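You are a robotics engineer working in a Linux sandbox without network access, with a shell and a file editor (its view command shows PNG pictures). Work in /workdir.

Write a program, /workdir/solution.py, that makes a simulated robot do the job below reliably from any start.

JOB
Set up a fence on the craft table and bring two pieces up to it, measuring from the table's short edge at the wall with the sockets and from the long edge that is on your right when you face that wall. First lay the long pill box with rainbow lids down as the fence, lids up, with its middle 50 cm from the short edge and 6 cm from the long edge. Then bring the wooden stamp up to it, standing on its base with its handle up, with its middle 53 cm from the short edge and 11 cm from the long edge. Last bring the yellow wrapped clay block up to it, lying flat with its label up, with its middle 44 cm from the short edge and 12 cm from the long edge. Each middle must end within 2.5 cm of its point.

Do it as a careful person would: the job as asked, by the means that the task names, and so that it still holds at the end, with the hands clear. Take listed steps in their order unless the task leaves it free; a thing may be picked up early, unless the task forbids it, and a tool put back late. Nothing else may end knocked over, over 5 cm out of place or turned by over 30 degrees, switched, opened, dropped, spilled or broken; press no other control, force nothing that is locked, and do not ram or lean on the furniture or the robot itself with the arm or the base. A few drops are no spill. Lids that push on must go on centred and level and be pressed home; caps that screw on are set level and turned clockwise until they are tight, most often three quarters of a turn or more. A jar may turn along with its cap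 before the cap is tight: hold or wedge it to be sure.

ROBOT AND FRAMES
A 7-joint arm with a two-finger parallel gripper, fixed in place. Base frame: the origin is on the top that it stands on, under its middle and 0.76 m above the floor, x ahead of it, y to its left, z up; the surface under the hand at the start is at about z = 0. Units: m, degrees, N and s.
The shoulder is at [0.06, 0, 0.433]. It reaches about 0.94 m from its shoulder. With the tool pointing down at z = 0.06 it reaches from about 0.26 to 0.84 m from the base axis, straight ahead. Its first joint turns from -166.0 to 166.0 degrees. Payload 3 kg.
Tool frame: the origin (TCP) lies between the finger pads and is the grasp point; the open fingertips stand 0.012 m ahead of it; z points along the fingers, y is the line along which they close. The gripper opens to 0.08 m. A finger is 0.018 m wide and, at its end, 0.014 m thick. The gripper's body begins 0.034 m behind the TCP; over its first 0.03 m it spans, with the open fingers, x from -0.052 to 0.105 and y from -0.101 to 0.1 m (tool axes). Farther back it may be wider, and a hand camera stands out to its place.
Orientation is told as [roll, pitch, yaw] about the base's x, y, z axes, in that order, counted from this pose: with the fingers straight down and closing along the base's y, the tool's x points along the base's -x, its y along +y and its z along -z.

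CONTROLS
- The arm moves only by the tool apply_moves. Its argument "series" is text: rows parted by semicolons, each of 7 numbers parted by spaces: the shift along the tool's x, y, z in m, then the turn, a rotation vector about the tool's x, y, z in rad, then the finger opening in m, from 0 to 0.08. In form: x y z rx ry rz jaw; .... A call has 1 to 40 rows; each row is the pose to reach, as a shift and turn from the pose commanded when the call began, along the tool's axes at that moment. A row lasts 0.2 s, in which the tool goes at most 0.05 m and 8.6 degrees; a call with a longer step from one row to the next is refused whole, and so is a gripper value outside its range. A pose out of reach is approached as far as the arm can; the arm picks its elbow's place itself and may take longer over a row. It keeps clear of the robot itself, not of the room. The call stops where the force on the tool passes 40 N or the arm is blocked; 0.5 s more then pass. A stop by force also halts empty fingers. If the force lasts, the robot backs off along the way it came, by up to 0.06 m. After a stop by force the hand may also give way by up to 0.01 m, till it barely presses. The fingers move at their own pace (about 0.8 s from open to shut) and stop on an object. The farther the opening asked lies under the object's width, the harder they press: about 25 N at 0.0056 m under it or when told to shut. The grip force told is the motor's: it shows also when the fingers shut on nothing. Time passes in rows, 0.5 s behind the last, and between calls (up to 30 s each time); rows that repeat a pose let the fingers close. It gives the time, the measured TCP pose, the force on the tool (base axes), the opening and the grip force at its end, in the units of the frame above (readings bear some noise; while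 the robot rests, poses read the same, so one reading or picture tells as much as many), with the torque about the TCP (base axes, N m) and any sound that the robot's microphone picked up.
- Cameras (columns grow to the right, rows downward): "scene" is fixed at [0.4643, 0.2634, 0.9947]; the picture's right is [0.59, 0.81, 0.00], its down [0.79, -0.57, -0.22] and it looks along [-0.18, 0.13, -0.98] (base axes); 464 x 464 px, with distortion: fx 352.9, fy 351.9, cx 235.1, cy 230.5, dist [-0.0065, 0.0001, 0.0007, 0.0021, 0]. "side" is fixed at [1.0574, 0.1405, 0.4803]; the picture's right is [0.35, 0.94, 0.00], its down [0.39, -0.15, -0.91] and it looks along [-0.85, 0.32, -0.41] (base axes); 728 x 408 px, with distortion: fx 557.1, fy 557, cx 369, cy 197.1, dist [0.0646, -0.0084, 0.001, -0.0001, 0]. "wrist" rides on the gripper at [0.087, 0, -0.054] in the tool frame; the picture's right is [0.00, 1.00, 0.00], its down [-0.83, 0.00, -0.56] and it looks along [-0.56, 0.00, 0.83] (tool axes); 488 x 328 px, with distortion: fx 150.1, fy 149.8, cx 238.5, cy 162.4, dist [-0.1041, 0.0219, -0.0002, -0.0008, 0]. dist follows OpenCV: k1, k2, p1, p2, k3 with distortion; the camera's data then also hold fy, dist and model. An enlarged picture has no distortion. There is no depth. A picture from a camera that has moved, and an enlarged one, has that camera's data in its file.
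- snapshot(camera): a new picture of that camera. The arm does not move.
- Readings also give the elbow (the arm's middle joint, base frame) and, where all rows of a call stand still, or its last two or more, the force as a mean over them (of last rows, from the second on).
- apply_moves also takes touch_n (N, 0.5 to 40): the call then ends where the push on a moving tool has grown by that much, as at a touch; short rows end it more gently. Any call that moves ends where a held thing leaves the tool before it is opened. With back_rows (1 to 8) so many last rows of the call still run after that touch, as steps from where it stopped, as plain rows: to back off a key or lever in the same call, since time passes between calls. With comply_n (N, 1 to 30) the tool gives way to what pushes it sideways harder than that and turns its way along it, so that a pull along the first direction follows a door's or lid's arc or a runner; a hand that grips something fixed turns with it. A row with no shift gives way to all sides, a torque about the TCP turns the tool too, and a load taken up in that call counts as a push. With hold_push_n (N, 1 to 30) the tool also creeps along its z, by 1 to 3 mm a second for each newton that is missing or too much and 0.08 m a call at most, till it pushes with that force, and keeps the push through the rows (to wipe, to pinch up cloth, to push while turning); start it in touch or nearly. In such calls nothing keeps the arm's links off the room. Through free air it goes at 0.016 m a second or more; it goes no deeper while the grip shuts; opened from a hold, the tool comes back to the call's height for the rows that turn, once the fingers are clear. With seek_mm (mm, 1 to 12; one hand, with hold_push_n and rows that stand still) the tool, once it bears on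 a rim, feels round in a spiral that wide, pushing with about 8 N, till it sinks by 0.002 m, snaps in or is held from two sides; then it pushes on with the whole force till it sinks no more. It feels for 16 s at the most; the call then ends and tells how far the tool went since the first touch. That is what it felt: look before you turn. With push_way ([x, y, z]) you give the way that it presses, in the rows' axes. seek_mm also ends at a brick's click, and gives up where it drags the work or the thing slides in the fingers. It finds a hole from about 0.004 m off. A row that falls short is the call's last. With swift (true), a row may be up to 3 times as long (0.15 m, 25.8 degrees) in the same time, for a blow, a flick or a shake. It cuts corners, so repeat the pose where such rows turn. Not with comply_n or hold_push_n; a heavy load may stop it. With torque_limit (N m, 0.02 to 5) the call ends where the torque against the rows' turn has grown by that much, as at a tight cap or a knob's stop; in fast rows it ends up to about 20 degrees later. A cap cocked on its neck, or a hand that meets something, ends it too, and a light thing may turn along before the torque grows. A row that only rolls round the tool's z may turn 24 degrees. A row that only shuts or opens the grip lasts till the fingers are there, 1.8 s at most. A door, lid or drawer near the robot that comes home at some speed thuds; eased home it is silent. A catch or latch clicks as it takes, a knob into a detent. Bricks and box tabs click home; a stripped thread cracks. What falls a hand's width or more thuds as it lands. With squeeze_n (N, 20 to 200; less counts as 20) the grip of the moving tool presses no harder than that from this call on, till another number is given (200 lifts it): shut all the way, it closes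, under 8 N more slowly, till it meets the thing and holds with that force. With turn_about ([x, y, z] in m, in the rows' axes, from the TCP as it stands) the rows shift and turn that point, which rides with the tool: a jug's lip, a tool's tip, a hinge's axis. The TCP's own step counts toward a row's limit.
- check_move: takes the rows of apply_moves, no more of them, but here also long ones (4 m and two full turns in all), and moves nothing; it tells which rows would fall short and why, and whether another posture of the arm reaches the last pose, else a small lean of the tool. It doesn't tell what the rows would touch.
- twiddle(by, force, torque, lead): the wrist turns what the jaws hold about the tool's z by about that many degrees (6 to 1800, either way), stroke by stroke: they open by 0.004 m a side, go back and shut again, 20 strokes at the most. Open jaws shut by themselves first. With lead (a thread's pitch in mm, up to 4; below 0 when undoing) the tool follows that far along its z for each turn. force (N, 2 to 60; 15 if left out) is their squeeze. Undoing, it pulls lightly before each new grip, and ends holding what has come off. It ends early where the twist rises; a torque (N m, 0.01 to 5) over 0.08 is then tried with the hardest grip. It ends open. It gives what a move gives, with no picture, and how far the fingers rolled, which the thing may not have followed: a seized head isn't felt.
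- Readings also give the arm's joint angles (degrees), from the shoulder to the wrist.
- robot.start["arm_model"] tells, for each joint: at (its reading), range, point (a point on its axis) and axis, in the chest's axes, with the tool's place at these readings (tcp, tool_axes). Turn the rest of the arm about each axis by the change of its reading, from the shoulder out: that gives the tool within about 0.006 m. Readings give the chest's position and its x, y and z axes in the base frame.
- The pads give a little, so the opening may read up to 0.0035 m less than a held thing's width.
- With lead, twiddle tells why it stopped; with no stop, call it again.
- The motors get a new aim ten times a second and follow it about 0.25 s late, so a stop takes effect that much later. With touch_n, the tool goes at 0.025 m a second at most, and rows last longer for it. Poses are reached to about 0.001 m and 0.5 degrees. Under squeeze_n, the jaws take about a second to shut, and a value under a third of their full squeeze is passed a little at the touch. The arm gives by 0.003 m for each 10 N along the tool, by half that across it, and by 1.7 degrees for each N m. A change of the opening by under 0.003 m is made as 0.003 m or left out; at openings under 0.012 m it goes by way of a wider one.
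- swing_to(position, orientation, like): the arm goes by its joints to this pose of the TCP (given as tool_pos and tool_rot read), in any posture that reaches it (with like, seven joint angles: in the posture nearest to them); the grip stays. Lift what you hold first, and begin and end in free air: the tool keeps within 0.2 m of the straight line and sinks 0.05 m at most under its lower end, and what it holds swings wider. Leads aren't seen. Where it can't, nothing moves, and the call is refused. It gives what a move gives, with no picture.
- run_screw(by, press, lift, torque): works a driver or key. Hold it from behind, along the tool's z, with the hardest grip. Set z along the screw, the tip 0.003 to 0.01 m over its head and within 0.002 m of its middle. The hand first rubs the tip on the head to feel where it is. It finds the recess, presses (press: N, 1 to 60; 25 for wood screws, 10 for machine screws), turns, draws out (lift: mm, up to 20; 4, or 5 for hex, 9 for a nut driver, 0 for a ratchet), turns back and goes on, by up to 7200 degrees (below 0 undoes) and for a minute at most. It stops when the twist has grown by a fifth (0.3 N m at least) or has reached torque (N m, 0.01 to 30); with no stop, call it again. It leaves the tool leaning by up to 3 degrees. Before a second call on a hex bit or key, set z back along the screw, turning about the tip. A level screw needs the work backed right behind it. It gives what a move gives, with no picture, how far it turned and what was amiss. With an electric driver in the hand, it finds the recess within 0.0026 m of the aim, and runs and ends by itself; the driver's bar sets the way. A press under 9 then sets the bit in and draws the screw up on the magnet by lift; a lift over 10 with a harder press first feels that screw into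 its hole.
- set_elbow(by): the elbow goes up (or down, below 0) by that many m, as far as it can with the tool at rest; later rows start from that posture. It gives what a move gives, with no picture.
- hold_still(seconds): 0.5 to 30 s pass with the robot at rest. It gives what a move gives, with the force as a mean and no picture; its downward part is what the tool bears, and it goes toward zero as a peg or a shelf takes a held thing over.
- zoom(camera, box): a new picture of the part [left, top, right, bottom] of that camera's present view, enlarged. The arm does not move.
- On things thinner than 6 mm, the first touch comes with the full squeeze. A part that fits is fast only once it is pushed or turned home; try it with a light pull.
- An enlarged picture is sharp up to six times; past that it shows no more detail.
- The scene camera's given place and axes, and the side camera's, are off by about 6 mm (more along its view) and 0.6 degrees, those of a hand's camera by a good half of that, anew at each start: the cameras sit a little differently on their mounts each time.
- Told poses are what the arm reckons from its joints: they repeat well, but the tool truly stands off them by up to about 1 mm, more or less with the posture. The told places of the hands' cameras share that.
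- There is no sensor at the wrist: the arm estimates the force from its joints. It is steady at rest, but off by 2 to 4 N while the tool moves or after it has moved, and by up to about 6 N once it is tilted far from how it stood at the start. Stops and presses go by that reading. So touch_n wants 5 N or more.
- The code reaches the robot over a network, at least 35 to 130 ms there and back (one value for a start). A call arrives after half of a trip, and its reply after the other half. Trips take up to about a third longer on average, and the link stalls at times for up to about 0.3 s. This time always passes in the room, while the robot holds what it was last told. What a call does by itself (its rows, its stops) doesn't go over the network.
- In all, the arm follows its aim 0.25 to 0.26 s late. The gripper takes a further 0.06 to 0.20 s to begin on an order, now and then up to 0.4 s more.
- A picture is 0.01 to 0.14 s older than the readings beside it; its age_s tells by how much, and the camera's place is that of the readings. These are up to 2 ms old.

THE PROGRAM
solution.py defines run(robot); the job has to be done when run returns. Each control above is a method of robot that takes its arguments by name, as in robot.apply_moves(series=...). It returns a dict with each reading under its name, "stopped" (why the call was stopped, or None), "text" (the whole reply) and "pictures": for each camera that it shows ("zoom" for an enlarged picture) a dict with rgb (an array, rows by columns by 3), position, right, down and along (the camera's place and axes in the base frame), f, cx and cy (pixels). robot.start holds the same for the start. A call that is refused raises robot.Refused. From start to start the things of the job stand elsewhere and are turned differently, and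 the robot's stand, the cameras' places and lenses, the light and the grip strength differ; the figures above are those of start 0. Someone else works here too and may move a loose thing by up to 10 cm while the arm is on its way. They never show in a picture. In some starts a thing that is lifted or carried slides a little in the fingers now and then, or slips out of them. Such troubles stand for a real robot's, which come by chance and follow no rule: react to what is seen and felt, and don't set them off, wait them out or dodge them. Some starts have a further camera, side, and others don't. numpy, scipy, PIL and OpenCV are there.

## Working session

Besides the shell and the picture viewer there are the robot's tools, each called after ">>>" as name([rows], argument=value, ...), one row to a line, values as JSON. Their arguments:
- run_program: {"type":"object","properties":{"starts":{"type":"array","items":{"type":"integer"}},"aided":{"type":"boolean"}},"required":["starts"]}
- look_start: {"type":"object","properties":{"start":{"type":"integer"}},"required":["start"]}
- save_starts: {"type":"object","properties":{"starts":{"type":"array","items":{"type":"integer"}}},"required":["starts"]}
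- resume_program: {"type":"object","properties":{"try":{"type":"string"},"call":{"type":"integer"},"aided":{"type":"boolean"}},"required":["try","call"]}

Start 0 reads:
clock: 0.0
tool_pos: [0.1852, 0.4485, 0.249]
tool_rot: [0.0, 0.0, 0.0]
force: [0.0, 0.0, 0.0]
torque: [0.0, 0.0, 0.0]
width: 0.0799
grasp_force: 0.0
joint angles: [74.5, 4.6, 0.0, 144.1, 0.0, 31.3, 74.5]
elbow: [0.0889, 0.1039, 0.7411]
chest position: [0.0002, -0.0, 0.433]
chest axes: [[1.0, -0.0002, 0.0], [0.0002, 1.0, 0.0], [0.0, 0.0, 1.0]]
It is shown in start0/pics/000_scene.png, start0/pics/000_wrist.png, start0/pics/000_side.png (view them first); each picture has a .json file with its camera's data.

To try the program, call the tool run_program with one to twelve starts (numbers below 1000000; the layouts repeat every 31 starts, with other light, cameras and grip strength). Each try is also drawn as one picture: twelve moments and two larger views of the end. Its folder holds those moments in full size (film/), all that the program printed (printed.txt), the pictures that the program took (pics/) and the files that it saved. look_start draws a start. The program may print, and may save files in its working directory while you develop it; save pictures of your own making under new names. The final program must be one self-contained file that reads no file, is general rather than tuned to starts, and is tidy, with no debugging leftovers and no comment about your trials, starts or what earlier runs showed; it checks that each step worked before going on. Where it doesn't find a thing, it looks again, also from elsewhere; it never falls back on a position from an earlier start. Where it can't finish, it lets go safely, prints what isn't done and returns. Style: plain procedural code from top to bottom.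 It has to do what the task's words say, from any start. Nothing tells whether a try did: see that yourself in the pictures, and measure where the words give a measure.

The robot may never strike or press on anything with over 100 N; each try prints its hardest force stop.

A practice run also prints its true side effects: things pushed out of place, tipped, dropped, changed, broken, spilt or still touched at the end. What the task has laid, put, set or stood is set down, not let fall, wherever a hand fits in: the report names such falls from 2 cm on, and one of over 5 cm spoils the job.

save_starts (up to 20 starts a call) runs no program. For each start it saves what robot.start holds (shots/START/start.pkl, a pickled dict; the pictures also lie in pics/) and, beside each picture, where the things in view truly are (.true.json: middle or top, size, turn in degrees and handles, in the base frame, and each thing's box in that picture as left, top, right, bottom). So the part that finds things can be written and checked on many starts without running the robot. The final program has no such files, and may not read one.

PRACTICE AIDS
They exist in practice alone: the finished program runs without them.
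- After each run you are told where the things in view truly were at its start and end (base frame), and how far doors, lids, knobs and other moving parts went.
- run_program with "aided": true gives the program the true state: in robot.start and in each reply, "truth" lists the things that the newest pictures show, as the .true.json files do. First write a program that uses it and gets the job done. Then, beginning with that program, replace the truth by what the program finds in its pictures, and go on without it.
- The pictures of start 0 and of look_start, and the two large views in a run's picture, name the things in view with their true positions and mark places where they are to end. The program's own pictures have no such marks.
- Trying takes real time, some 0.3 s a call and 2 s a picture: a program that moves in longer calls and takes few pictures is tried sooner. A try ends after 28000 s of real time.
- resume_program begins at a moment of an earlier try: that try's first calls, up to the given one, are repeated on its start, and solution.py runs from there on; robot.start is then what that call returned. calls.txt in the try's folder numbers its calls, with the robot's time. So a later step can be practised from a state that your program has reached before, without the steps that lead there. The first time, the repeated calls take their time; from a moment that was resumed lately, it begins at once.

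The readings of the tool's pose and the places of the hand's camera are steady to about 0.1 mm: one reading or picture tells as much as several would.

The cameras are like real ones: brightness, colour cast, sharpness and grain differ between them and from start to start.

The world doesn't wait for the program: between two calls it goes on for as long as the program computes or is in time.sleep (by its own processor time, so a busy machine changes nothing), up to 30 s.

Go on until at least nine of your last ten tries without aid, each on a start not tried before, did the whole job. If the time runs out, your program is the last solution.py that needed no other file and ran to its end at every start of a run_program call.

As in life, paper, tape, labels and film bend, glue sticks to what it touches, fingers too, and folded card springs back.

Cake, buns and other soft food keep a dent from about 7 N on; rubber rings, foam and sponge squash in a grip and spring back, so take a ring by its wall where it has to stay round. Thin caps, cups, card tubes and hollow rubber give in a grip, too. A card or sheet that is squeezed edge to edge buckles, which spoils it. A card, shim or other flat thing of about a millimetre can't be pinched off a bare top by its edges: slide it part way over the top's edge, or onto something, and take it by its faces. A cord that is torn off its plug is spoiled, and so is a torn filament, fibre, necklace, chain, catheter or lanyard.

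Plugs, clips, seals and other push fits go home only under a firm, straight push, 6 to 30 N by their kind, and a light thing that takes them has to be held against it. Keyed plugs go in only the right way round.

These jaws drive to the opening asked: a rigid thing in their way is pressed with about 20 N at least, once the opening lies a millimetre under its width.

```bash
cd /workdir; ls -laR . | head -50; cat start0/pics/*.json; nproc; free -g; python3 -c "import cv2, scipy, numpy; print(cv2.__version__, scipy.__version__, numpy.__version__)"; pip list 2>/dev/null
```

```text
.:
total 16
drwxr-xr-x  4 agent agent 4096 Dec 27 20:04 .
drwxr-xr-x 22 root  root  4096 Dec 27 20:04 ..
drwxr-xr-x  2 agent agent 4096 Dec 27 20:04 pics
drwxr-xr-x  3 agent agent 4096 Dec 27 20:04 start0

./pics:
total 8
drwxr-xr-x 2 agent agent 4096 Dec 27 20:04 .
drwxr-xr-x 4 agent agent 4096 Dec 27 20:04 ..

./start0:
total 12
drwxr-xr-x 3 agent agent 4096 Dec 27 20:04 .
drwxr-xr-x 4 agent agent 4096 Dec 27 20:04 ..
drwxr-xr-x 2 agent agent 4096 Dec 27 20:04 pics

./start0/pics:
total 964
drwxr-xr-x 2 agent agent   4096 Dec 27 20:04 .
drwxr-xr-x 3 agent agent   4096 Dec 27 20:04 ..
-rw-r--r-- 1 agent agent    274 Jan  1  1970 000_scene.json
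-rw-r--r-- 1 agent agent 325380 Jan  1  1970 000_scene.png
-rw-r--r-- 1 agent agent    275 Jan  1  1970 000_side.json
-rw-r--r-- 1 agent agent 379341 Jan  1  1970 000_side.png
-rw-r--r-- 1 agent agent    275 Jan  1  1970 000_wrist.json
-rw-r--r-- 1 agent agent 256757 Jan  1  1970 000_wrist.png
{"position": [0.4643, 0.2634, 0.9947], "right": [0.5881, 0.8088, 0.0], "down": [0.7895, -0.574, -0.2172], "along": [-0.1757, 0.1277, -0.9761], "f": 352.9, "cx": 235.1, "cy": 230.5, "fy": 351.9, "dist": [-0.0065, 0.0001, 0.0007, 0.0021, 0], "model": "radial", "age_s": 0.035}{"position": [1.0574, 0.1405, 0.4803], "right": [0.3522, 0.9359, 0.0], "down": [0.3871, -0.1457, -0.9104], "along": [-0.8521, 0.3207, -0.4136], "f": 557.1, "cx": 369.0, "cy": 197.1, "fy": 557.0, "dist": [0.0646, -0.0084, 0.001, -0.0001, 0], "model": "radial", "age_s": 0.076}{"position": [0.0981, 0.4482, 0.3018], "right": [0.0006, 1.0, -0.0012], "down": [0.8272, 0.0002, 0.5619], "along": [0.5619, -0.0013, -0.8272], "f": 150.1, "cx": 238.5, "cy": 162.4, "fy": 149.8, "dist": [-0.1041, 0.0219, -0.0002, -0.0008, 0], "model": "radial", "age_s": 0.03}2
               total        used        free      shared  buff/cache   available
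Mem:               3           0           3           0           0           3
Swap:              0           0           0
4.12.0 1.16.1 2.3.5
```

View /workdir/start0/pics/000_scene.png

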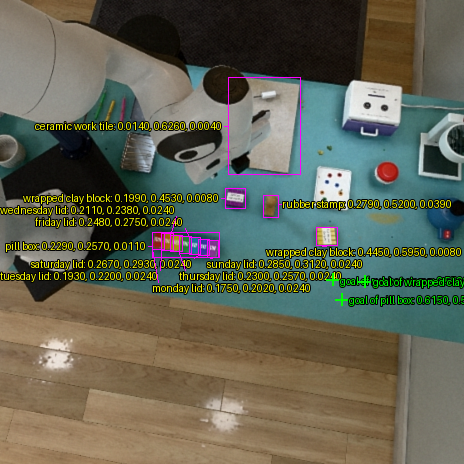

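View /workdir/start0/pics/000_wrist.png

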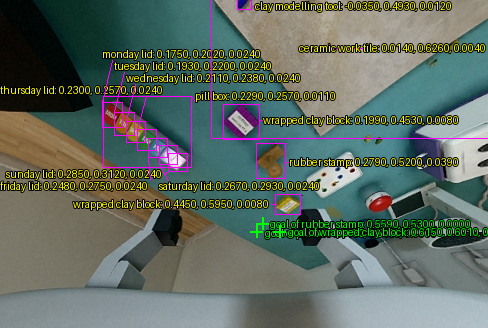

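View /workdir/start0/pics/000_side.png

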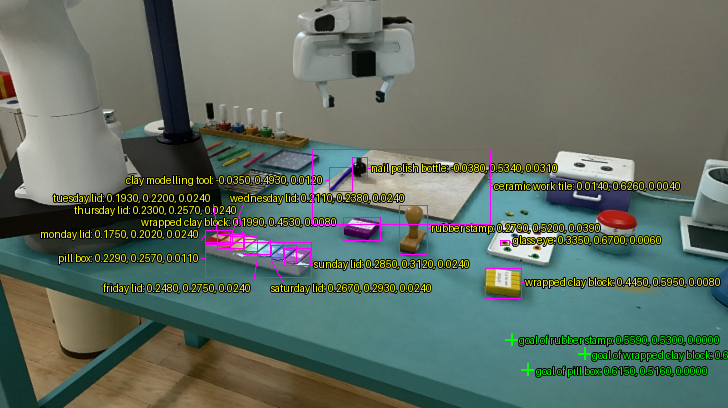

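>>> save_starts(starts=[0,1,2,3,4,5,6,7,8,9,10,11,12,13,14,15,16,17,18,19])

```text
shots/0: start.pkl, pics/000_scene.true.json, pics/000_wrist.true.json, pics/000_side.true.json
shots/1: start.pkl, pics/000_scene.true.json, pics/000_wrist.true.json, pics/000_side.true.json
shots/2: start.pkl, pics/000_scene.true.json, pics/000_wrist.true.json, pics/000_side.true.json
shots/3: start.pkl, pics/000_scene.true.json, pics/000_wrist.true.json, pics/000_side.true.json
shots/4: start.pkl, pics/000_scene.true.json, pics/000_wrist.true.json, pics/000_side.true.json
shots/5: start.pkl, pics/000_scene.true.json, pics/000_wrist.true.json, pics/000_side.true.json
shots/6: start.pkl, pics/000_scene.true.json, pics/000_wrist.true.json, pics/000_side.true.json
shots/7: start.pkl, pics/000_scene.true.json, pics/000_wrist.true.json, pics/000_side.true.json
shots/8: start.pkl, pics/000_scene.true.json, pics/000_wrist.true.json, pics/000_side.true.json
shots/9: start.pkl, pics/000_scene.true.json, pics/000_wrist.true.json, pics/000_side.true.json
shots/10: start.pkl, pics/000_scene.true.json, pics/000_wrist.true.json, pics/000_side.true.json
shots/11: start.pkl, pics/000_scene.true.json, pics/000_wrist.true.json, pics/000_side.true.json
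shots/12: start.pkl, pics/000_scene.true.json, pics/000_wrist.true.json, pics/000_side.true.json
shots/13: start.pkl, pics/000_scene.true.json, pics/000_wrist.true.json, pics/000_side.true.json
shots/14: start.pkl, pics/000_scene.true.json, pics/000_wrist.true.json, pics/000_side.true.json
shots/15: start.pkl, pics/000_scene.true.json, pics/000_wrist.true.json, pics/000_side.true.json
shots/16: start.pkl, pics/000_scene.true.json, pics/000_wrist.true.json, pics/000_side.true.json
shots/17: start.pkl, pics/000_scene.true.json, pics/000_wrist.true.json, pics/000_side.true.json
shots/18: start.pkl, pics/000_scene.true.json, pics/000_wrist.true.json, pics/000_side.true.json
shots/19: start.pkl, pics/000_scene.true.json, pics/000_wrist.true.json, pics/000_side.true.json
```

```bash
cd /workdir; ls -R shots/0; cat shots/0/pics/000_scene.true.json; echo; python3 -c "
import pickle
s=pickle.load(open('shots/0/start.pkl','rb'))
for k,v in s.items():
    if k=='pictures':
        for c,p in v.items():
            print(c,{a:(b if a!='rgb' else b.shape) for a,b in p.items()})
    else: print(k,repr(v))
"
```

```text
shots/0:
pics
start.pkl

shots/0/pics:
000_scene.json
000_scene.png
000_scene.true.json
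000_side.json
000_side.png
000_side.true.json
000_wrist.json
000_wrist.png
000_wrist.true.json
{"time_s": 0.0, "things": [{"name": "pill box", "centre": [0.229, 0.257, 0.011], "size": [0.184, 0.042, 0.022], "yaw": 45.0, "tilt": 0, "foot_top_z": [0.0, 0.022], "box": [152, 232, 219, 257]}, {"name": "craft table", "top": [0.149, 0.488, 0.0], "size": [1.66, 0.7], "yaw": 45.0}, {"name": "rubber stamp", "centre": [0.279, 0.52, 0.039], "size": [0.062, 0.032, 0.078], "yaw": 135.0, "tilt": 0, "foot_top_z": [0.0, 0.078], "handles": [[0.279, 0.52, 0.061]], "box": [263, 195, 278, 217]}, {"name": "wrapped clay block", "centre": [0.445, 0.595, 0.008], "size": [0.052, 0.052, 0.015], "yaw": 146.0, "tilt": 0, "foot_top_z": [0.0, 0.015], "box": [316, 227, 337, 245]}, {"name": "wrapped clay block", "centre": [0.199, 0.453, 0.008], "size": [0.052, 0.052, 0.015], "yaw": 45.0, "tilt": 0, "foot_top_z": [0.0, 0.015], "box": [225, 188, 245, 208]}, {"name": "sunday lid", "centre": [0.285, 0.312, 0.024], "handles": [[0.301, 0.296, 0.023]], "moves": "turns", "axis": [-0.71, -0.71, 0.0], "pivot": [0.269, 0.327, 0.023], "now": -0.0, "shut_open": [0.0, 125.0], "box": [207, 240, 218, 257]}, {"name": "saturday lid", "centre": [0.267, 0.293, 0.024], "handles": [[0.282, 0.278, 0.023]], "moves": "turns", "axis": [-0.71, -0.71, 0.0], "pivot": [0.251, 0.309, 0.023], "now": -0.0, "shut_open": [0.0, 125.0], "box": [198, 239, 209, 255]}, {"name": "friday lid", "centre": [0.248, 0.275, 0.024], "handles": [[0.264, 0.259, 0.023]], "moves": "turns", "axis": [-0.71, -0.71, 0.0], "pivot": [0.233, 0.291, 0.023], "now": -0.0, "shut_open": [0.0, 125.0], "box": [189, 237, 200, 254]}, {"name": "thursday lid", "centre": [0.23, 0.257, 0.024], "handles": [[0.245, 0.241, 0.023]], "moves": "turns", "axis": [-0.71, -0.71, 0.0],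 "pivot": [0.214, 0.272, 0.023], "now": -0.0, "shut_open": [0.0, 125.0], "box": [179, 236, 191, 253]}, {"name": "wednesday lid", "centre": [0.211, 0.238, 0.024], "handles": [[0.227, 0.223, 0.023]], "moves": "turns", "axis": [-0.71, -0.71, 0.0], "pivot": [0.196, 0.254, 0.023], "now": -0.0, "shut_open": [0.0, 125.0], "box": [170, 235, 182, 251]}, {"name": "tuesday lid", "centre": [0.193, 0.22, 0.024], "handles": [[0.209, 0.204, 0.023]], "moves": "turns", "axis": [-0.71, -0.71, 0.0], "pivot": [0.178, 0.235, 0.023], "now": -0.0, "shut_open": [0.0, 125.0], "box": [161, 233, 173, 250]}, {"name": "nail polish bottle", "centre": [-0.038, 0.534, 0.031], "size": [0.033, 0.032, 0.045], "yaw": 21.0, "tilt": 0, "foot_top_z": [0.008, 0.053]}, {"name": "clay modelling tool", "centre": [-0.035, 0.493, 0.012], "size": [0.149, 0.011, 0.007], "yaw": -38.0, "tilt": 0, "foot_top_z": [0.008, 0.015]}, {"name": "monday lid", "centre": [0.175, 0.202, 0.024], "handles": [[0.19, 0.186, 0.023]], "moves": "turns", "axis": [-0.71, -0.71, 0.0], "pivot": [0.159, 0.217, 0.023], "now": -0.0, "shut_open": [0.0, 125.0], "box": [152, 232, 164, 249]}, {"name": "ceramic work tile", "centre": [0.014, 0.626, 0.004], "size": [0.305, 0.305, 0.008], "yaw": 45.0, "tilt": 0, "foot_top_z": [0.0, 0.008], "box": [228, 77, 300, 174]}, {"name": "glass eye", "centre": [0.335, 0.67, 0.006], "size": [0.014, 0.014, 0.005], "yaw": 125.0, "tilt": 180, "foot_top_z": [0.004, 0.009]}]}
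stopped None
text 'clock: 0.0\ntool_pos: [0.1852, 0.4485, 0.249]\ntool_rot: [0.0, 0.0, 0.0]\nforce: [0.0, 0.0, 0.0]\ntorque: [0.0, 0.0, 0.0]\nwidth: 0.0799\ngrasp_force: 0.0\njoint angles: [74.5, 4.6, 0.0, 144.1, 0.0, 31.3, 74.5]\nelbow: [0.0889, 0.1039, 0.7411]\nchest position: [0.0002, -0.0, 0.433]\nchest axes: [[1.0, -0.0002, 0.0], [0.0002, 1.0, 0.0], [0.0, 0.0, 1.0]]'
clock 0.0
tool_pos [0.1852, 0.4485, 0.249]
tool_rot [0.0, 0.0, 0.0]
force [0.0, 0.0, 0.0]
torque [0.0, 0.0, 0.0]
width 0.0799
grasp_force 0.0
joint angles [74.5, 4.6, 0.0, 144.1, 0.0, 31.3, 74.5]
elbow [0.0889, 0.1039, 0.7411]
chest position [0.0002, -0.0, 0.433]
chest axes [[1.0, -0.0002, 0.0], [0.0002, 1.0, 0.0], [0.0, 0.0, 1.0]]
scene {'position': array([0.4643, 0.2634, 0.9947]), 'right': array([0.5881, 0.8088, 0.    ]), 'down': array([ 0.7895, -0.574 , -0.2172]), 'along': array([-0.1757,  0.1277, -0.9761]), 'f': 352.9, 'cx': 235.1, 'cy': 230.5, 'fy': 351.9, 'dist': array([-0.0065,  0.0001,  0.0007,  0.0021,  0.    ]), 'model': 'radial', 'age_s': 0.035, 'rgb': (464, 464, 3)}
wrist {'position': array([0.0981, 0.4482, 0.3018]), 'right': array([ 6.0e-04,  1.0e+00, -1.2e-03]), 'down': array([8.272e-01, 2.000e-04, 5.619e-01]), 'along': array([ 0.5619, -0.0013, -0.8272]), 'f': 150.1, 'cx': 238.5, 'cy': 162.4, 'fy': 149.8, 'dist': array([-0.1041,  0.0219, -0.0002, -0.0008,  0.    ]), 'model': 'radial', 'age_s': 0.03, 'rgb': (328, 488, 3)}
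side {'position': array([1.0574, 0.1405, 0.4803]), 'right': array([0.3522, 0.9359, 0.    ]), 'down': array([ 0.3871, -0.1457, -0.9104]), 'along': array([-0.8521,  0.3207, -0.4136]), 'f': 557.1, 'cx': 369.0, 'cy': 197.1, 'fy': 557.0, 'dist': array([ 0.0646, -0.0084,  0.001 , -0.0001,  0.    ]), 'model': 'radial', 'age_s': 0.076, 'rgb': (408, 728, 3)}
arm_model {'at': [74.5, 4.63, -0.05, 144.09, 0.0, 31.28, 74.47], 'range': [[-164.0, 164.0], [-99.0, 99.0], [-164.0, 164.0], [6.0, 174.0], [-164.0, 164.0], [-33.0, 179.0], [-209.0, 119.0]], 'point': [[0.06, 0.0, 0.0], [0.06, 0.0, 0.0], [0.0668, 0.0246, 0.315], [0.0889, 0.1038, 0.3083], [0.1612, 0.3638, 0.023], [0.1612, 0.3638, 0.023], [0.1848, 0.4486, -0.084]], 'axis': [[0.0, 0.0, 1.0], [-0.9636, 0.2672, 0.0], [0.0216, 0.0778, 0.9967], [-0.9634, 0.268, -0.0001], [0.1392, 0.5002, -0.8547], [-0.9634, 0.268, -0.0001], [0.0001, 0.0, -1.0]], 'slides': [False, False, False, False, False, False, False], 'tcp': [0.1848, 0.4486, -0.184], 'tool_axes': [[-1.0, 0.0003, -0.0001], [0.0003, 1.0, 0.0], [0.0001, 0.0, -1.0]]}
```

```bash
cd /workdir; mkdir -p viz; cat > mont.py <<'E'
import sys,cv2,numpy as np
def mont(ims,cols,out,labels=None):
    h=max(i.shape[0] for i in ims); w=max(i.shape[1] for i in ims)
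    rows=(len(ims)+cols-1)//cols
    M=np.zeros((rows*h,cols*w,3),np.uint8)
    for k,i in enumerate(ims):
        i=i.copy()
        if i.ndim==2: i=cv2.cvtColor(i,cv2.COLOR_GRAY2BGR)
        if labels: cv2.putText(i,str(labels[k]),(3,16),0,0.5,(0,255,255),1)
        M[k//cols*h:k//cols*h+i.shape[0],k%cols*w:k%cols*w+i.shape[1]]=i
    cv2.imwrite(out,M)
if __name__=='__main__':
    mont([cv2.imread(f) for f in sys.argv[3:]],int(sys.argv[2]),sys.argv[1],[f[-28:] for f in sys.argv[3:]])
E
python3 mont.py viz/a.png 4 shots/{0..11}/pics/000_scene.png; python3 mont.py viz/b.png 4 shots/{12..19}/pics/000_scene.png
```

```text
(no output)
```

View /workdir/viz/a.png

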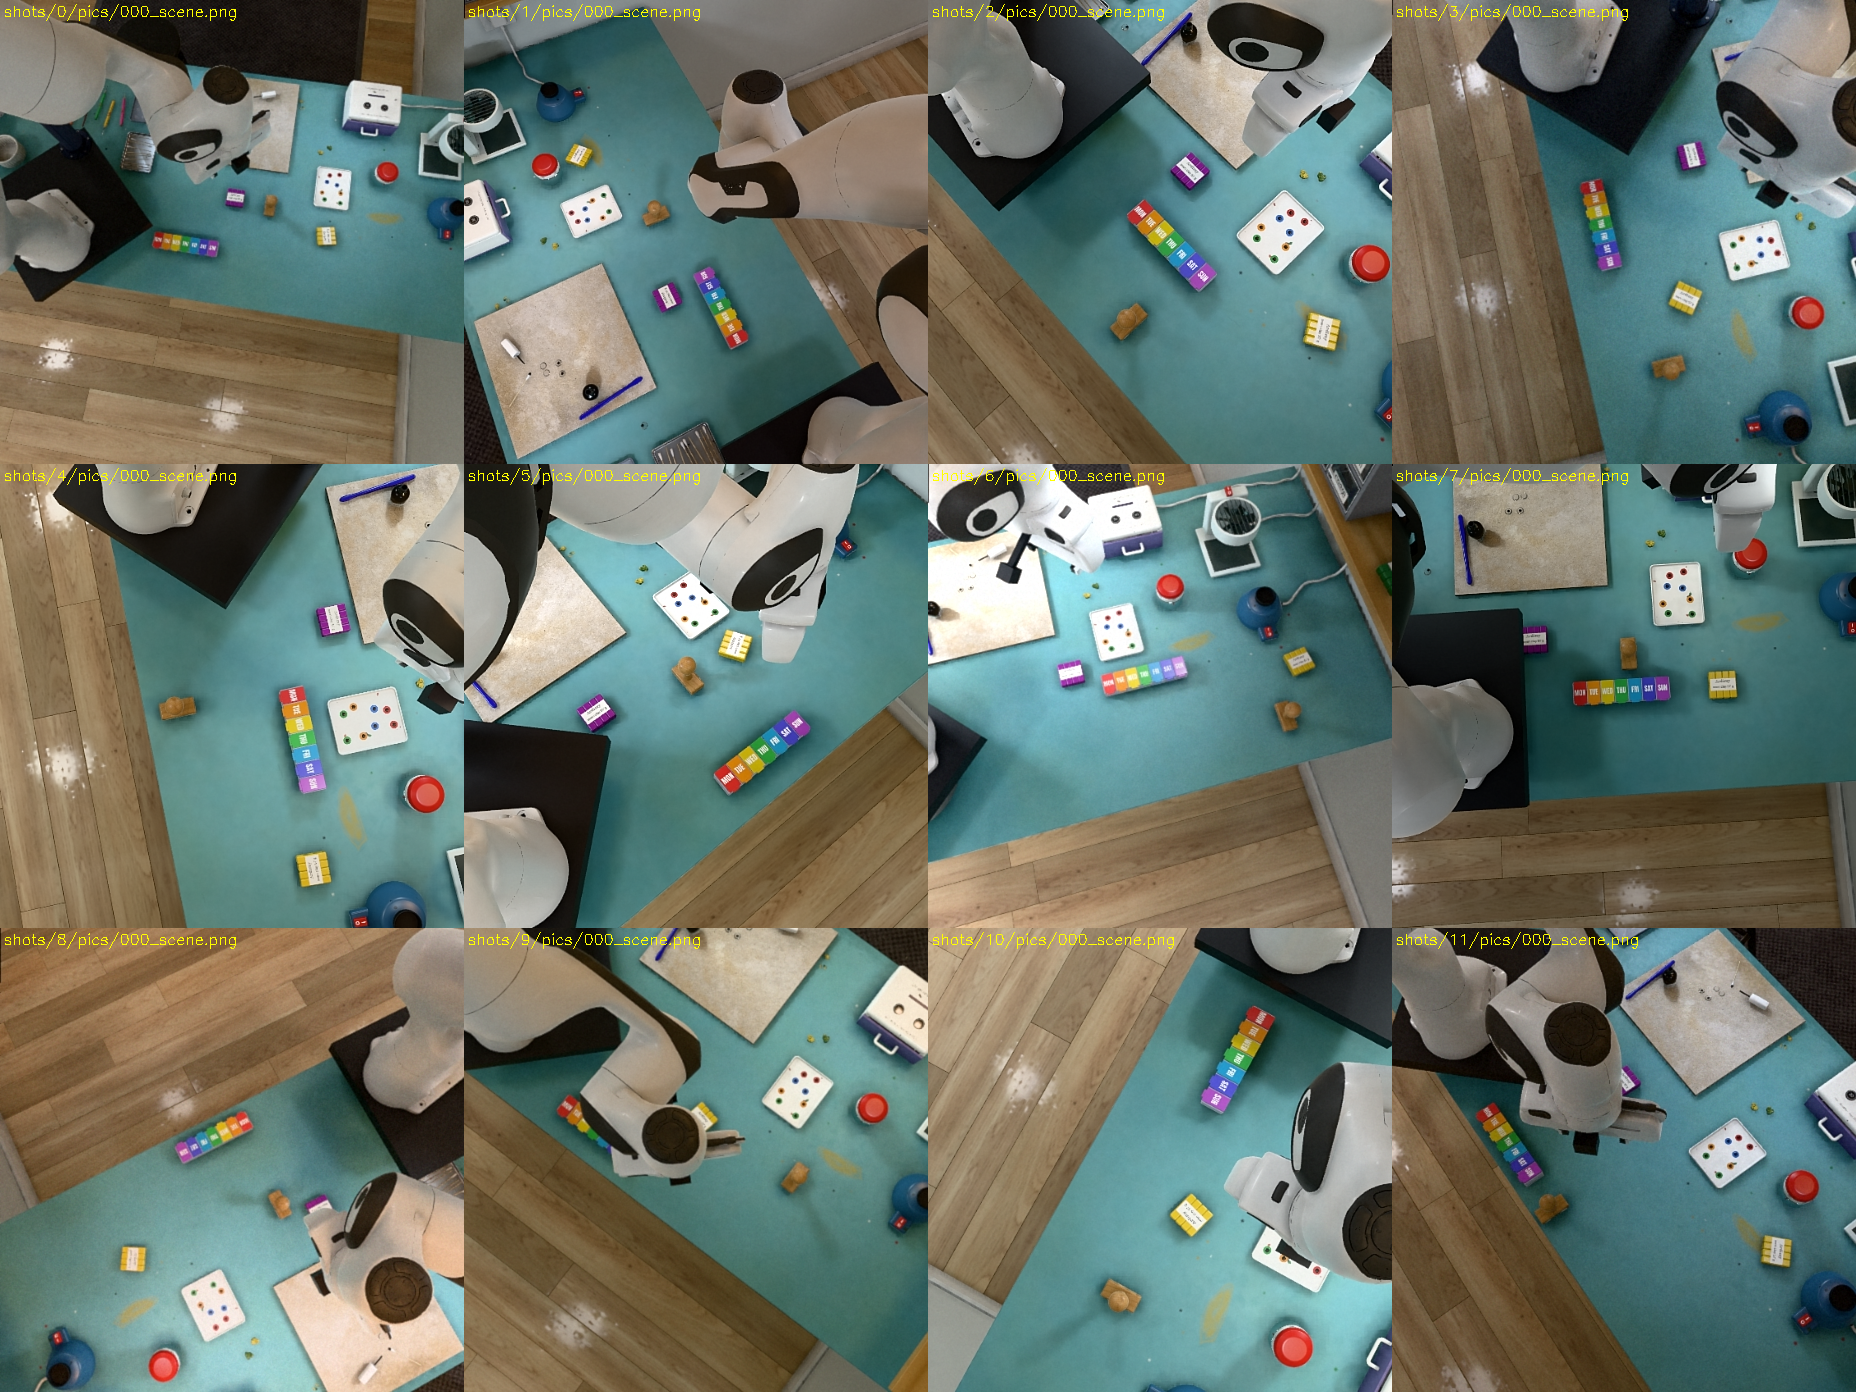

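View /workdir/viz/b.png

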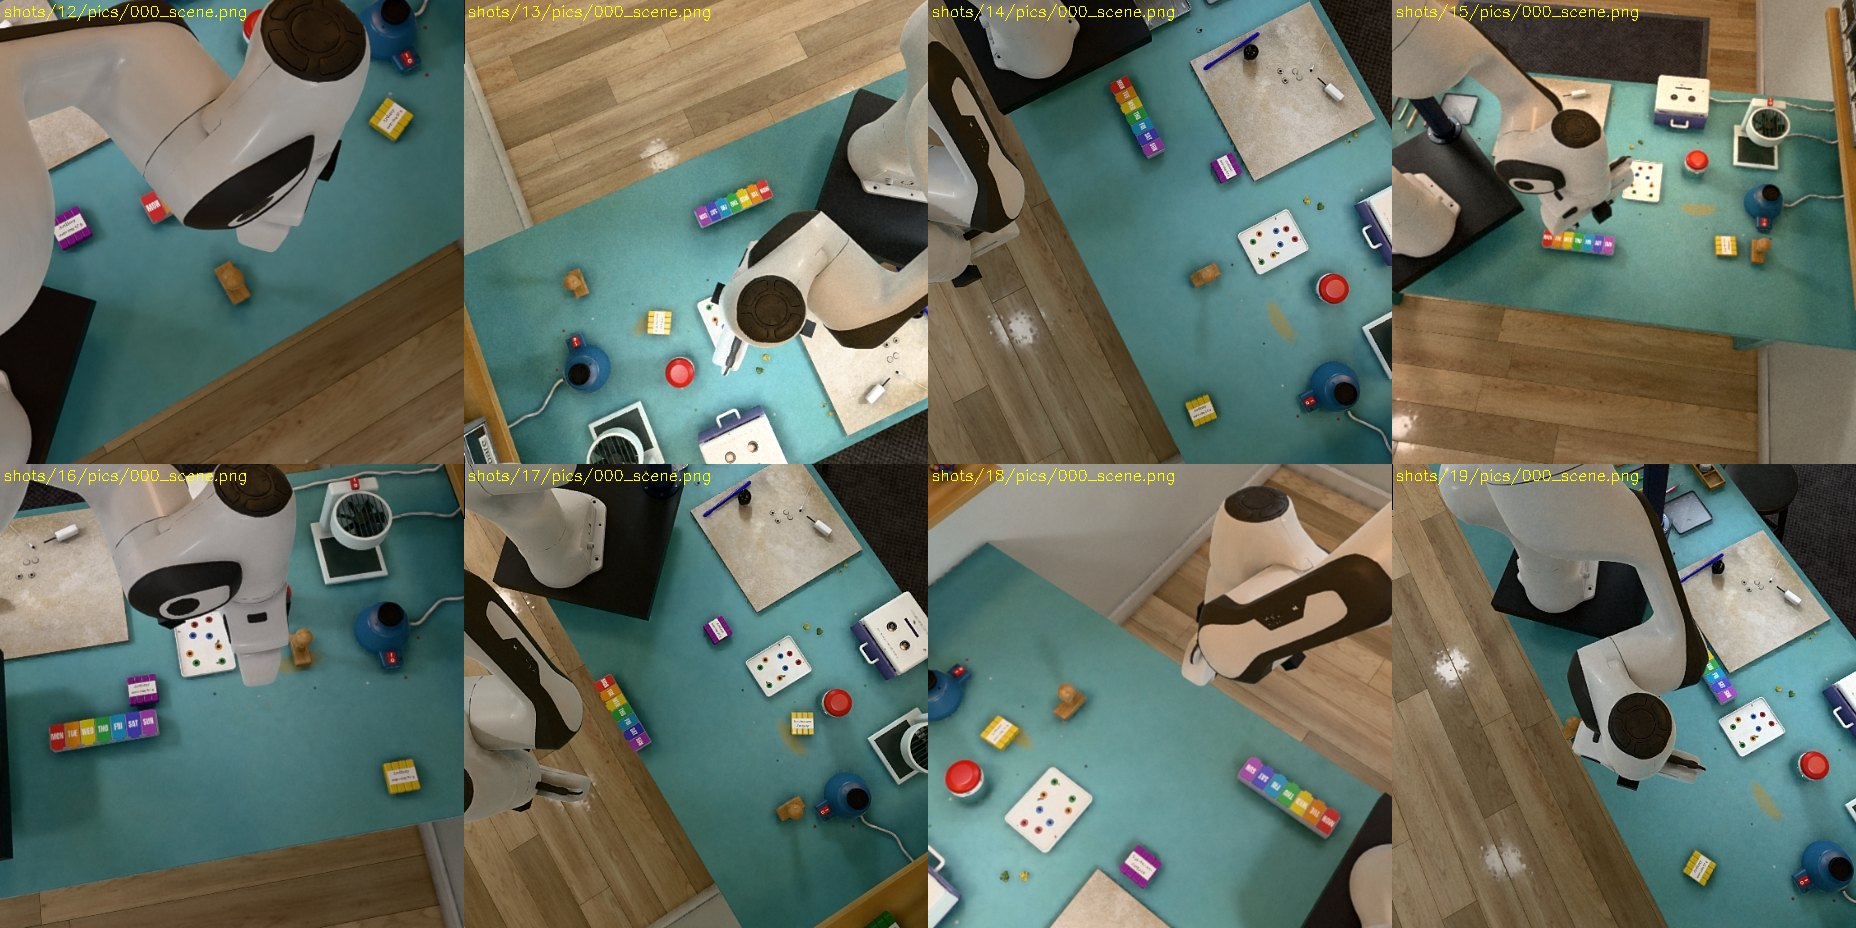

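```bash
cd /workdir; cat > tab.py <<'E'
import json,glob,pickle,numpy as np
for s in range(20):
    st=pickle.load(open(f'shots/{s}/start.pkl','rb'))
    th=[]
    for f in glob.glob(f'shots/{s}/pics/*.true.json'):
        for t in json.load(open(f))['things']:
            if not any(t['name']==u['name'] and t.get('centre')==u.get('centre') for u in th): th.append(t)
    T=[t for t in th if t['name']=='craft table'][0]
    a=np.radians(T['yaw']); u=np.array([np.cos(a),np.sin(a)]); c=np.array(T['top'][:2])
    if u@c<0: u=-u
    v=np.array([-u[1],u[0]])
    corner=c+u*T['size'][0]/2-v*T['size'][1]/2
    f=lambda p:(round(float(-(np.array(p[:2])-corner)@u),3),round(float((np.array(p[:2])-corner)@v),3))
    ang=np.degrees(np.arctan2(u[1],u[0]))
    print(s,T['top'],T['size'],round(ang),'base',f([0,0]),'corner',corner.round(2),'tool',st['tool_pos'],st['tool_rot'],list(st['pictures']))
    print('    ',[(t['name'][:5],f(t['centre']),round(np.hypot(*t['centre'][:2]),2),round((t['yaw']-ang)%180),t['size']) for t in th if t['name'] in('pill box','rubber stamp','wrapped clay block')])
    print('    ',set(t['name'] for t in th if 'lid' not in t['name'])-{'pill box','rubber stamp','wrapped clay block','craft table'})
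    print('    ',{k:(p['rgb'].shape,p['f'],p['position'].round(2).tolist(),p['model']) for k,p in st['pictures'].items()})
E
python3 tab.py | sed 's/np.float64//g'
```

```text
0 [0.149, 0.488, 0.0] [1.66, 0.7] 45 base (1.28, 0.11) corner [0.98 0.83] tool [0.1852, 0.4485, 0.249] [0.0, 0.0, 0.0] ['scene', 'wrist', 'side']
     [('pill ', (0.937, 0.13), (0.34), 0, [0.184, 0.042, 0.022]), ('rubbe', (0.715, 0.281), (0.59), 90, [0.062, 0.032, 0.078]), ('wrapp', (0.545, 0.216), (0.74), 101, [0.052, 0.052, 0.015]), ('wrapp', (0.819, 0.29), (0.49), 0, [0.052, 0.052, 0.015])]
     {'ceramic work tile', 'nail polish bottle', 'glass eye', 'clay modelling tool'}
     {'scene': ((464, 464, 3), 352.9, [0.46, 0.26, 0.99], 'radial'), 'wrist': ((328, 488, 3), 150.1, [0.1, 0.45, 0.3], 'radial'), 'side': ((408, 728, 3), 557.1, [1.06, 0.14, 0.48], 'radial')}
1 [0.45, 0.24, 0.0] [1.66, 0.7] 0 base (1.28, 0.11) corner [ 1.28 -0.11] tool [0.5591, -0.0263, 0.2332] [0.0, 0.0, 0.0] ['scene', 'wrist', 'side']
     [('pill ', (0.888, 0.195), (0.4), 0, [0.184, 0.042, 0.022]), ('rubbe', (0.623, 0.23), (0.67), 90, [0.062, 0.032, 0.078]), ('wrapp', (0.385, 0.336), (0.92), 132, [0.052, 0.052, 0.015]), ('wrapp', (0.815, 0.29), (0.5), 0, [0.052, 0.052, 0.015])]
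     {'glass eye', 'finished eye tray'}
     {'scene': ((464, 464, 3), 448.9, [0.24, 0.23, 1.0], 'radial'), 'wrist': ((328, 488, 3), 150.1, [0.47, -0.03, 0.29], 'radial'), 'side': ((408, 728, 3), 557.1, [0.03, -0.59, 0.5], 'radial')}
2 [0.2, 0.19, 0.0] [1.66, 0.7] 0 base (1.03, 0.16) corner [ 1.03 -0.16] tool [0.4018, 0.2586, 0.258] [0.0, 0.0, 0.0] ['scene', 'wrist', 'side']
     [('pill ', (0.653, 0.208), (0.38), 0, [0.184, 0.042, 0.022]), ('rubbe', (0.606, 0.066), (0.43), 90, [0.062, 0.032, 0.078]), ('wrapp', (0.373, 0.29), (0.67), 121, [0.052, 0.052, 0.015]), ('wrapp', (0.73, 0.328), (0.34), 0, [0.052, 0.052, 0.015])]
     {'glass eye', 'finished eye tray', 'clay offcut'}
     {'scene': ((464, 464, 3), 534.0, [0.53, -0.09, 0.92], 'radial'), 'wrist': ((328, 488, 3), 150.1, [0.31, 0.26, 0.31], 'radial'), 'side': ((408, 728, 3), 557.1, [0.8, -0.56, 0.4], 'radial')}
3 [-0.028, 0.311, 0.0] [1.66, 0.7] 45 base (1.03, 0.11) corner [0.81 0.65] tool [0.106, 0.4508, 0.2369] [0.0, 0.0, 0.0] ['scene', 'wrist', 'side']
     [('pill ', (0.662, 0.076), (0.37), 0, [0.184, 0.042, 0.022]), ('rubbe', (0.358, 0.14), (0.67), 90, [0.062, 0.032, 0.078]), ('wrapp', (0.479, 0.206), (0.56), 51, [0.052, 0.052, 0.015]), ('wrapp', (0.76, 0.29), (0.32), 0, [0.052, 0.052, 0.015])]
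     {'glass eye', 'finished eye tray', 'clay offcut'}
     {'scene': ((464, 464, 3), 455.2, [0.36, 0.34, 0.92], 'radial'), 'wrist': ((328, 488, 3), 150.1, [0.02, 0.45, 0.29], 'radial'), 'side': ((408, 728, 3), 557.1, [0.85, -0.08, 0.31], 'radial')}
4 [-0.028, 0.311, 0.0] [1.66, 0.7] 45 base (1.03, 0.11) corner [0.81 0.65] tool [0.1156, 0.5278, 0.258] [0.0, 0.0, 0.0] ['scene', 'wrist', 'side']
     [('pill ', (0.532, 0.245), (0.52), 0, [0.184, 0.042, 0.022]), ('rubbe', (0.631, 0.041), (0.4), 90, [0.062, 0.032, 0.078]), ('wrapp', (0.311, 0.214), (0.73), 177, [0.052, 0.052, 0.015])]
     {'dial', 'glass eye', 'finished eye tray', 'clay offcut'}
     {'scene': ((464, 464, 3), 536.5, [0.35, 0.36, 0.96], 'radial'), 'wrist': ((328, 488, 3), 150.1, [0.03, 0.53, 0.31], 'radial'), 'side': ((408, 728, 3), 557.1, [0.97, 0.24, 0.49], 'radial')}
5 [0.042, 0.311, 0.0] [1.66, 0.7] 45 base (1.08, 0.16) corner [0.88 0.65] tool [0.381, 0.3923, 0.2216] [0.1, 0.0, -0.1] ['scene', 'wrist', 'side']
     [('pill ', (0.628, 0.052), (0.46), 0, [0.184, 0.042, 0.022]), ('rubbe', (0.642, 0.243), (0.45), 90, [0.062, 0.032, 0.078]), ('wrapp', (0.53, 0.24), (0.56), 33, [0.052, 0.052, 0.015])]
     {'glass eye', 'finished eye tray'}
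     {'scene': ((464, 464, 3), 486.6, [0.32, 0.01, 0.83], 'radial'), 'wrist': ((328, 488, 3), 150.1, [0.29, 0.39, 0.27], 'radial'), 'side': ((408, 728, 3), 557.1, [0.63, -0.69, 0.43], 'radial')}
6 [0.276, -0.007, 0.0] [1.66, 0.7] -45 base (1.03, 0.16) corner [ 0.62 -0.84] tool [0.4687, -0.1167, 0.2585] [0.0, 0.0, 0.0] ['scene', 'wrist', 'side']
     [('pill ', (0.505, 0.242), (0.53), 0, [0.184, 0.042, 0.022]), ('rubbe', (0.237, 0.08), (0.8), 90, [0.062, 0.032, 0.078]), ('wrapp', (0.166, 0.191), (0.86), 9, [0.052, 0.052, 0.015]), ('wrapp', (0.658, 0.29), (0.39), 0, [0.052, 0.052, 0.015])]
     {'glass eye', 'finished eye tray', 'clay offcut'}
     {'scene': ((464, 464, 3), 432.8, [0.17, -0.51, 0.89], 'radial'), 'wrist': ((328, 488, 3), 150.1, [0.38, -0.12, 0.31], 'radial'), 'side': ((408, 728, 3), 557.1, [-0.28, -0.34, 0.46], 'radial')}
7 [0.15, 0.24, 0.0] [1.66, 0.7] 0 base (0.98, 0.11) corner [ 0.98 -0.11] tool [0.4736, 0.2986, 0.2859] [0.0, 0.0, 0.0] ['scene', 'wrist', 'side']
     [('pill ', (0.661, 0.178), (0.33), 0, [0.184, 0.042, 0.022]), ('rubbe', (0.643, 0.25), (0.36), 90, [0.062, 0.032, 0.078]), ('wrapp', (0.467, 0.178), (0.52), 179, [0.052, 0.052, 0.015])]
     {'kitchen timer', 'thirty second key', 'finished eye tray', 'dial', 'glass eye'}
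     {'scene': ((464, 464, 3), 470.0, [0.33, -0.04, 0.89], 'radial'), 'wrist': ((328, 488, 3), 150.1, [0.39, 0.3, 0.34], 'radial'), 'side': ((408, 728, 3), 557.1, [0.15, 0.78, 0.43], 'radial')}
8 [0.35, 0.24, 0.0] [1.66, 0.7] 0 base (1.18, 0.11) corner [ 1.18 -0.11] tool [0.3945, 0.2653, 0.2297] [0.0, 0.0, 0.0] ['scene', 'wrist', 'side']
     [('pill ', (0.713, 0.032), (0.47), 0, [0.184, 0.042, 0.022]), ('rubbe', (0.775, 0.238), (0.42), 90, [0.062, 0.032, 0.078]), ('wrapp', (0.426, 0.194), (0.76), 60, [0.052, 0.052, 0.015]), ('wrapp', (0.851, 0.29), (0.38), 0, [0.052, 0.052, 0.015])]
     {'ceramic work tile', 'blank glass cabochon', 'clay offcut', 'glass eye', 'painted glass cabochon', 'clay modelling tool', 'nail polish bottle'}
     {'scene': ((464, 464, 3), 417.5, [0.51, 0.13, 0.96], 'radial'), 'wrist': ((328, 488, 3), 150.1, [0.31, 0.27, 0.28], 'radial'), 'side': ((408, 728, 3), 557.1, [0.93, -0.56, 0.31], 'radial')}
9 [0.078, 0.346, 0.0] [1.66, 0.7] 45 base (1.13, 0.16) corner [0.91 0.69] tool [0.3898, 0.3004, 0.2756] [0.0, -0.1, -0.1] ['scene', 'wrist', 'side']
     [('pill ', (0.824, 0.052), (0.32), 0, [0.184, 0.042, 0.022]), ('rubbe', (0.438, 0.218), (0.69), 90, [0.062, 0.032, 0.078]), ('wrapp', (0.667, 0.198), (0.46), 169, [0.052, 0.052, 0.015])]
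     {'glass eye', 'finished eye tray'}
     {'scene': ((464, 464, 3), 620.2, [0.47, 0.31, 1.3], 'radial'), 'wrist': ((328, 488, 3), 150.1, [0.3, 0.3, 0.33], 'radial'), 'side': ((408, 728, 3), 557.1, [1.07, 0.16, 0.3], 'radial')}Traceback (most recent call last):
  File "/workdir/tab.py", line 8, in <module>
    T=[t for t in th if t['name']=='craft table'][0]
      ~~~~~~~~~~~~~~~~~~~~~~~~~~~~~~~~~~~~~~~~~~~^^^
IndexError: list index out of range
```

```bash
cd /workdir; python3 mont.py viz/a.png 4 shots/{0..19}/pics/000_wrist.png; python3 mont.py viz/b.png 3 $(ls shots/*/pics/000_side.png)
```

```text
(no output)
```

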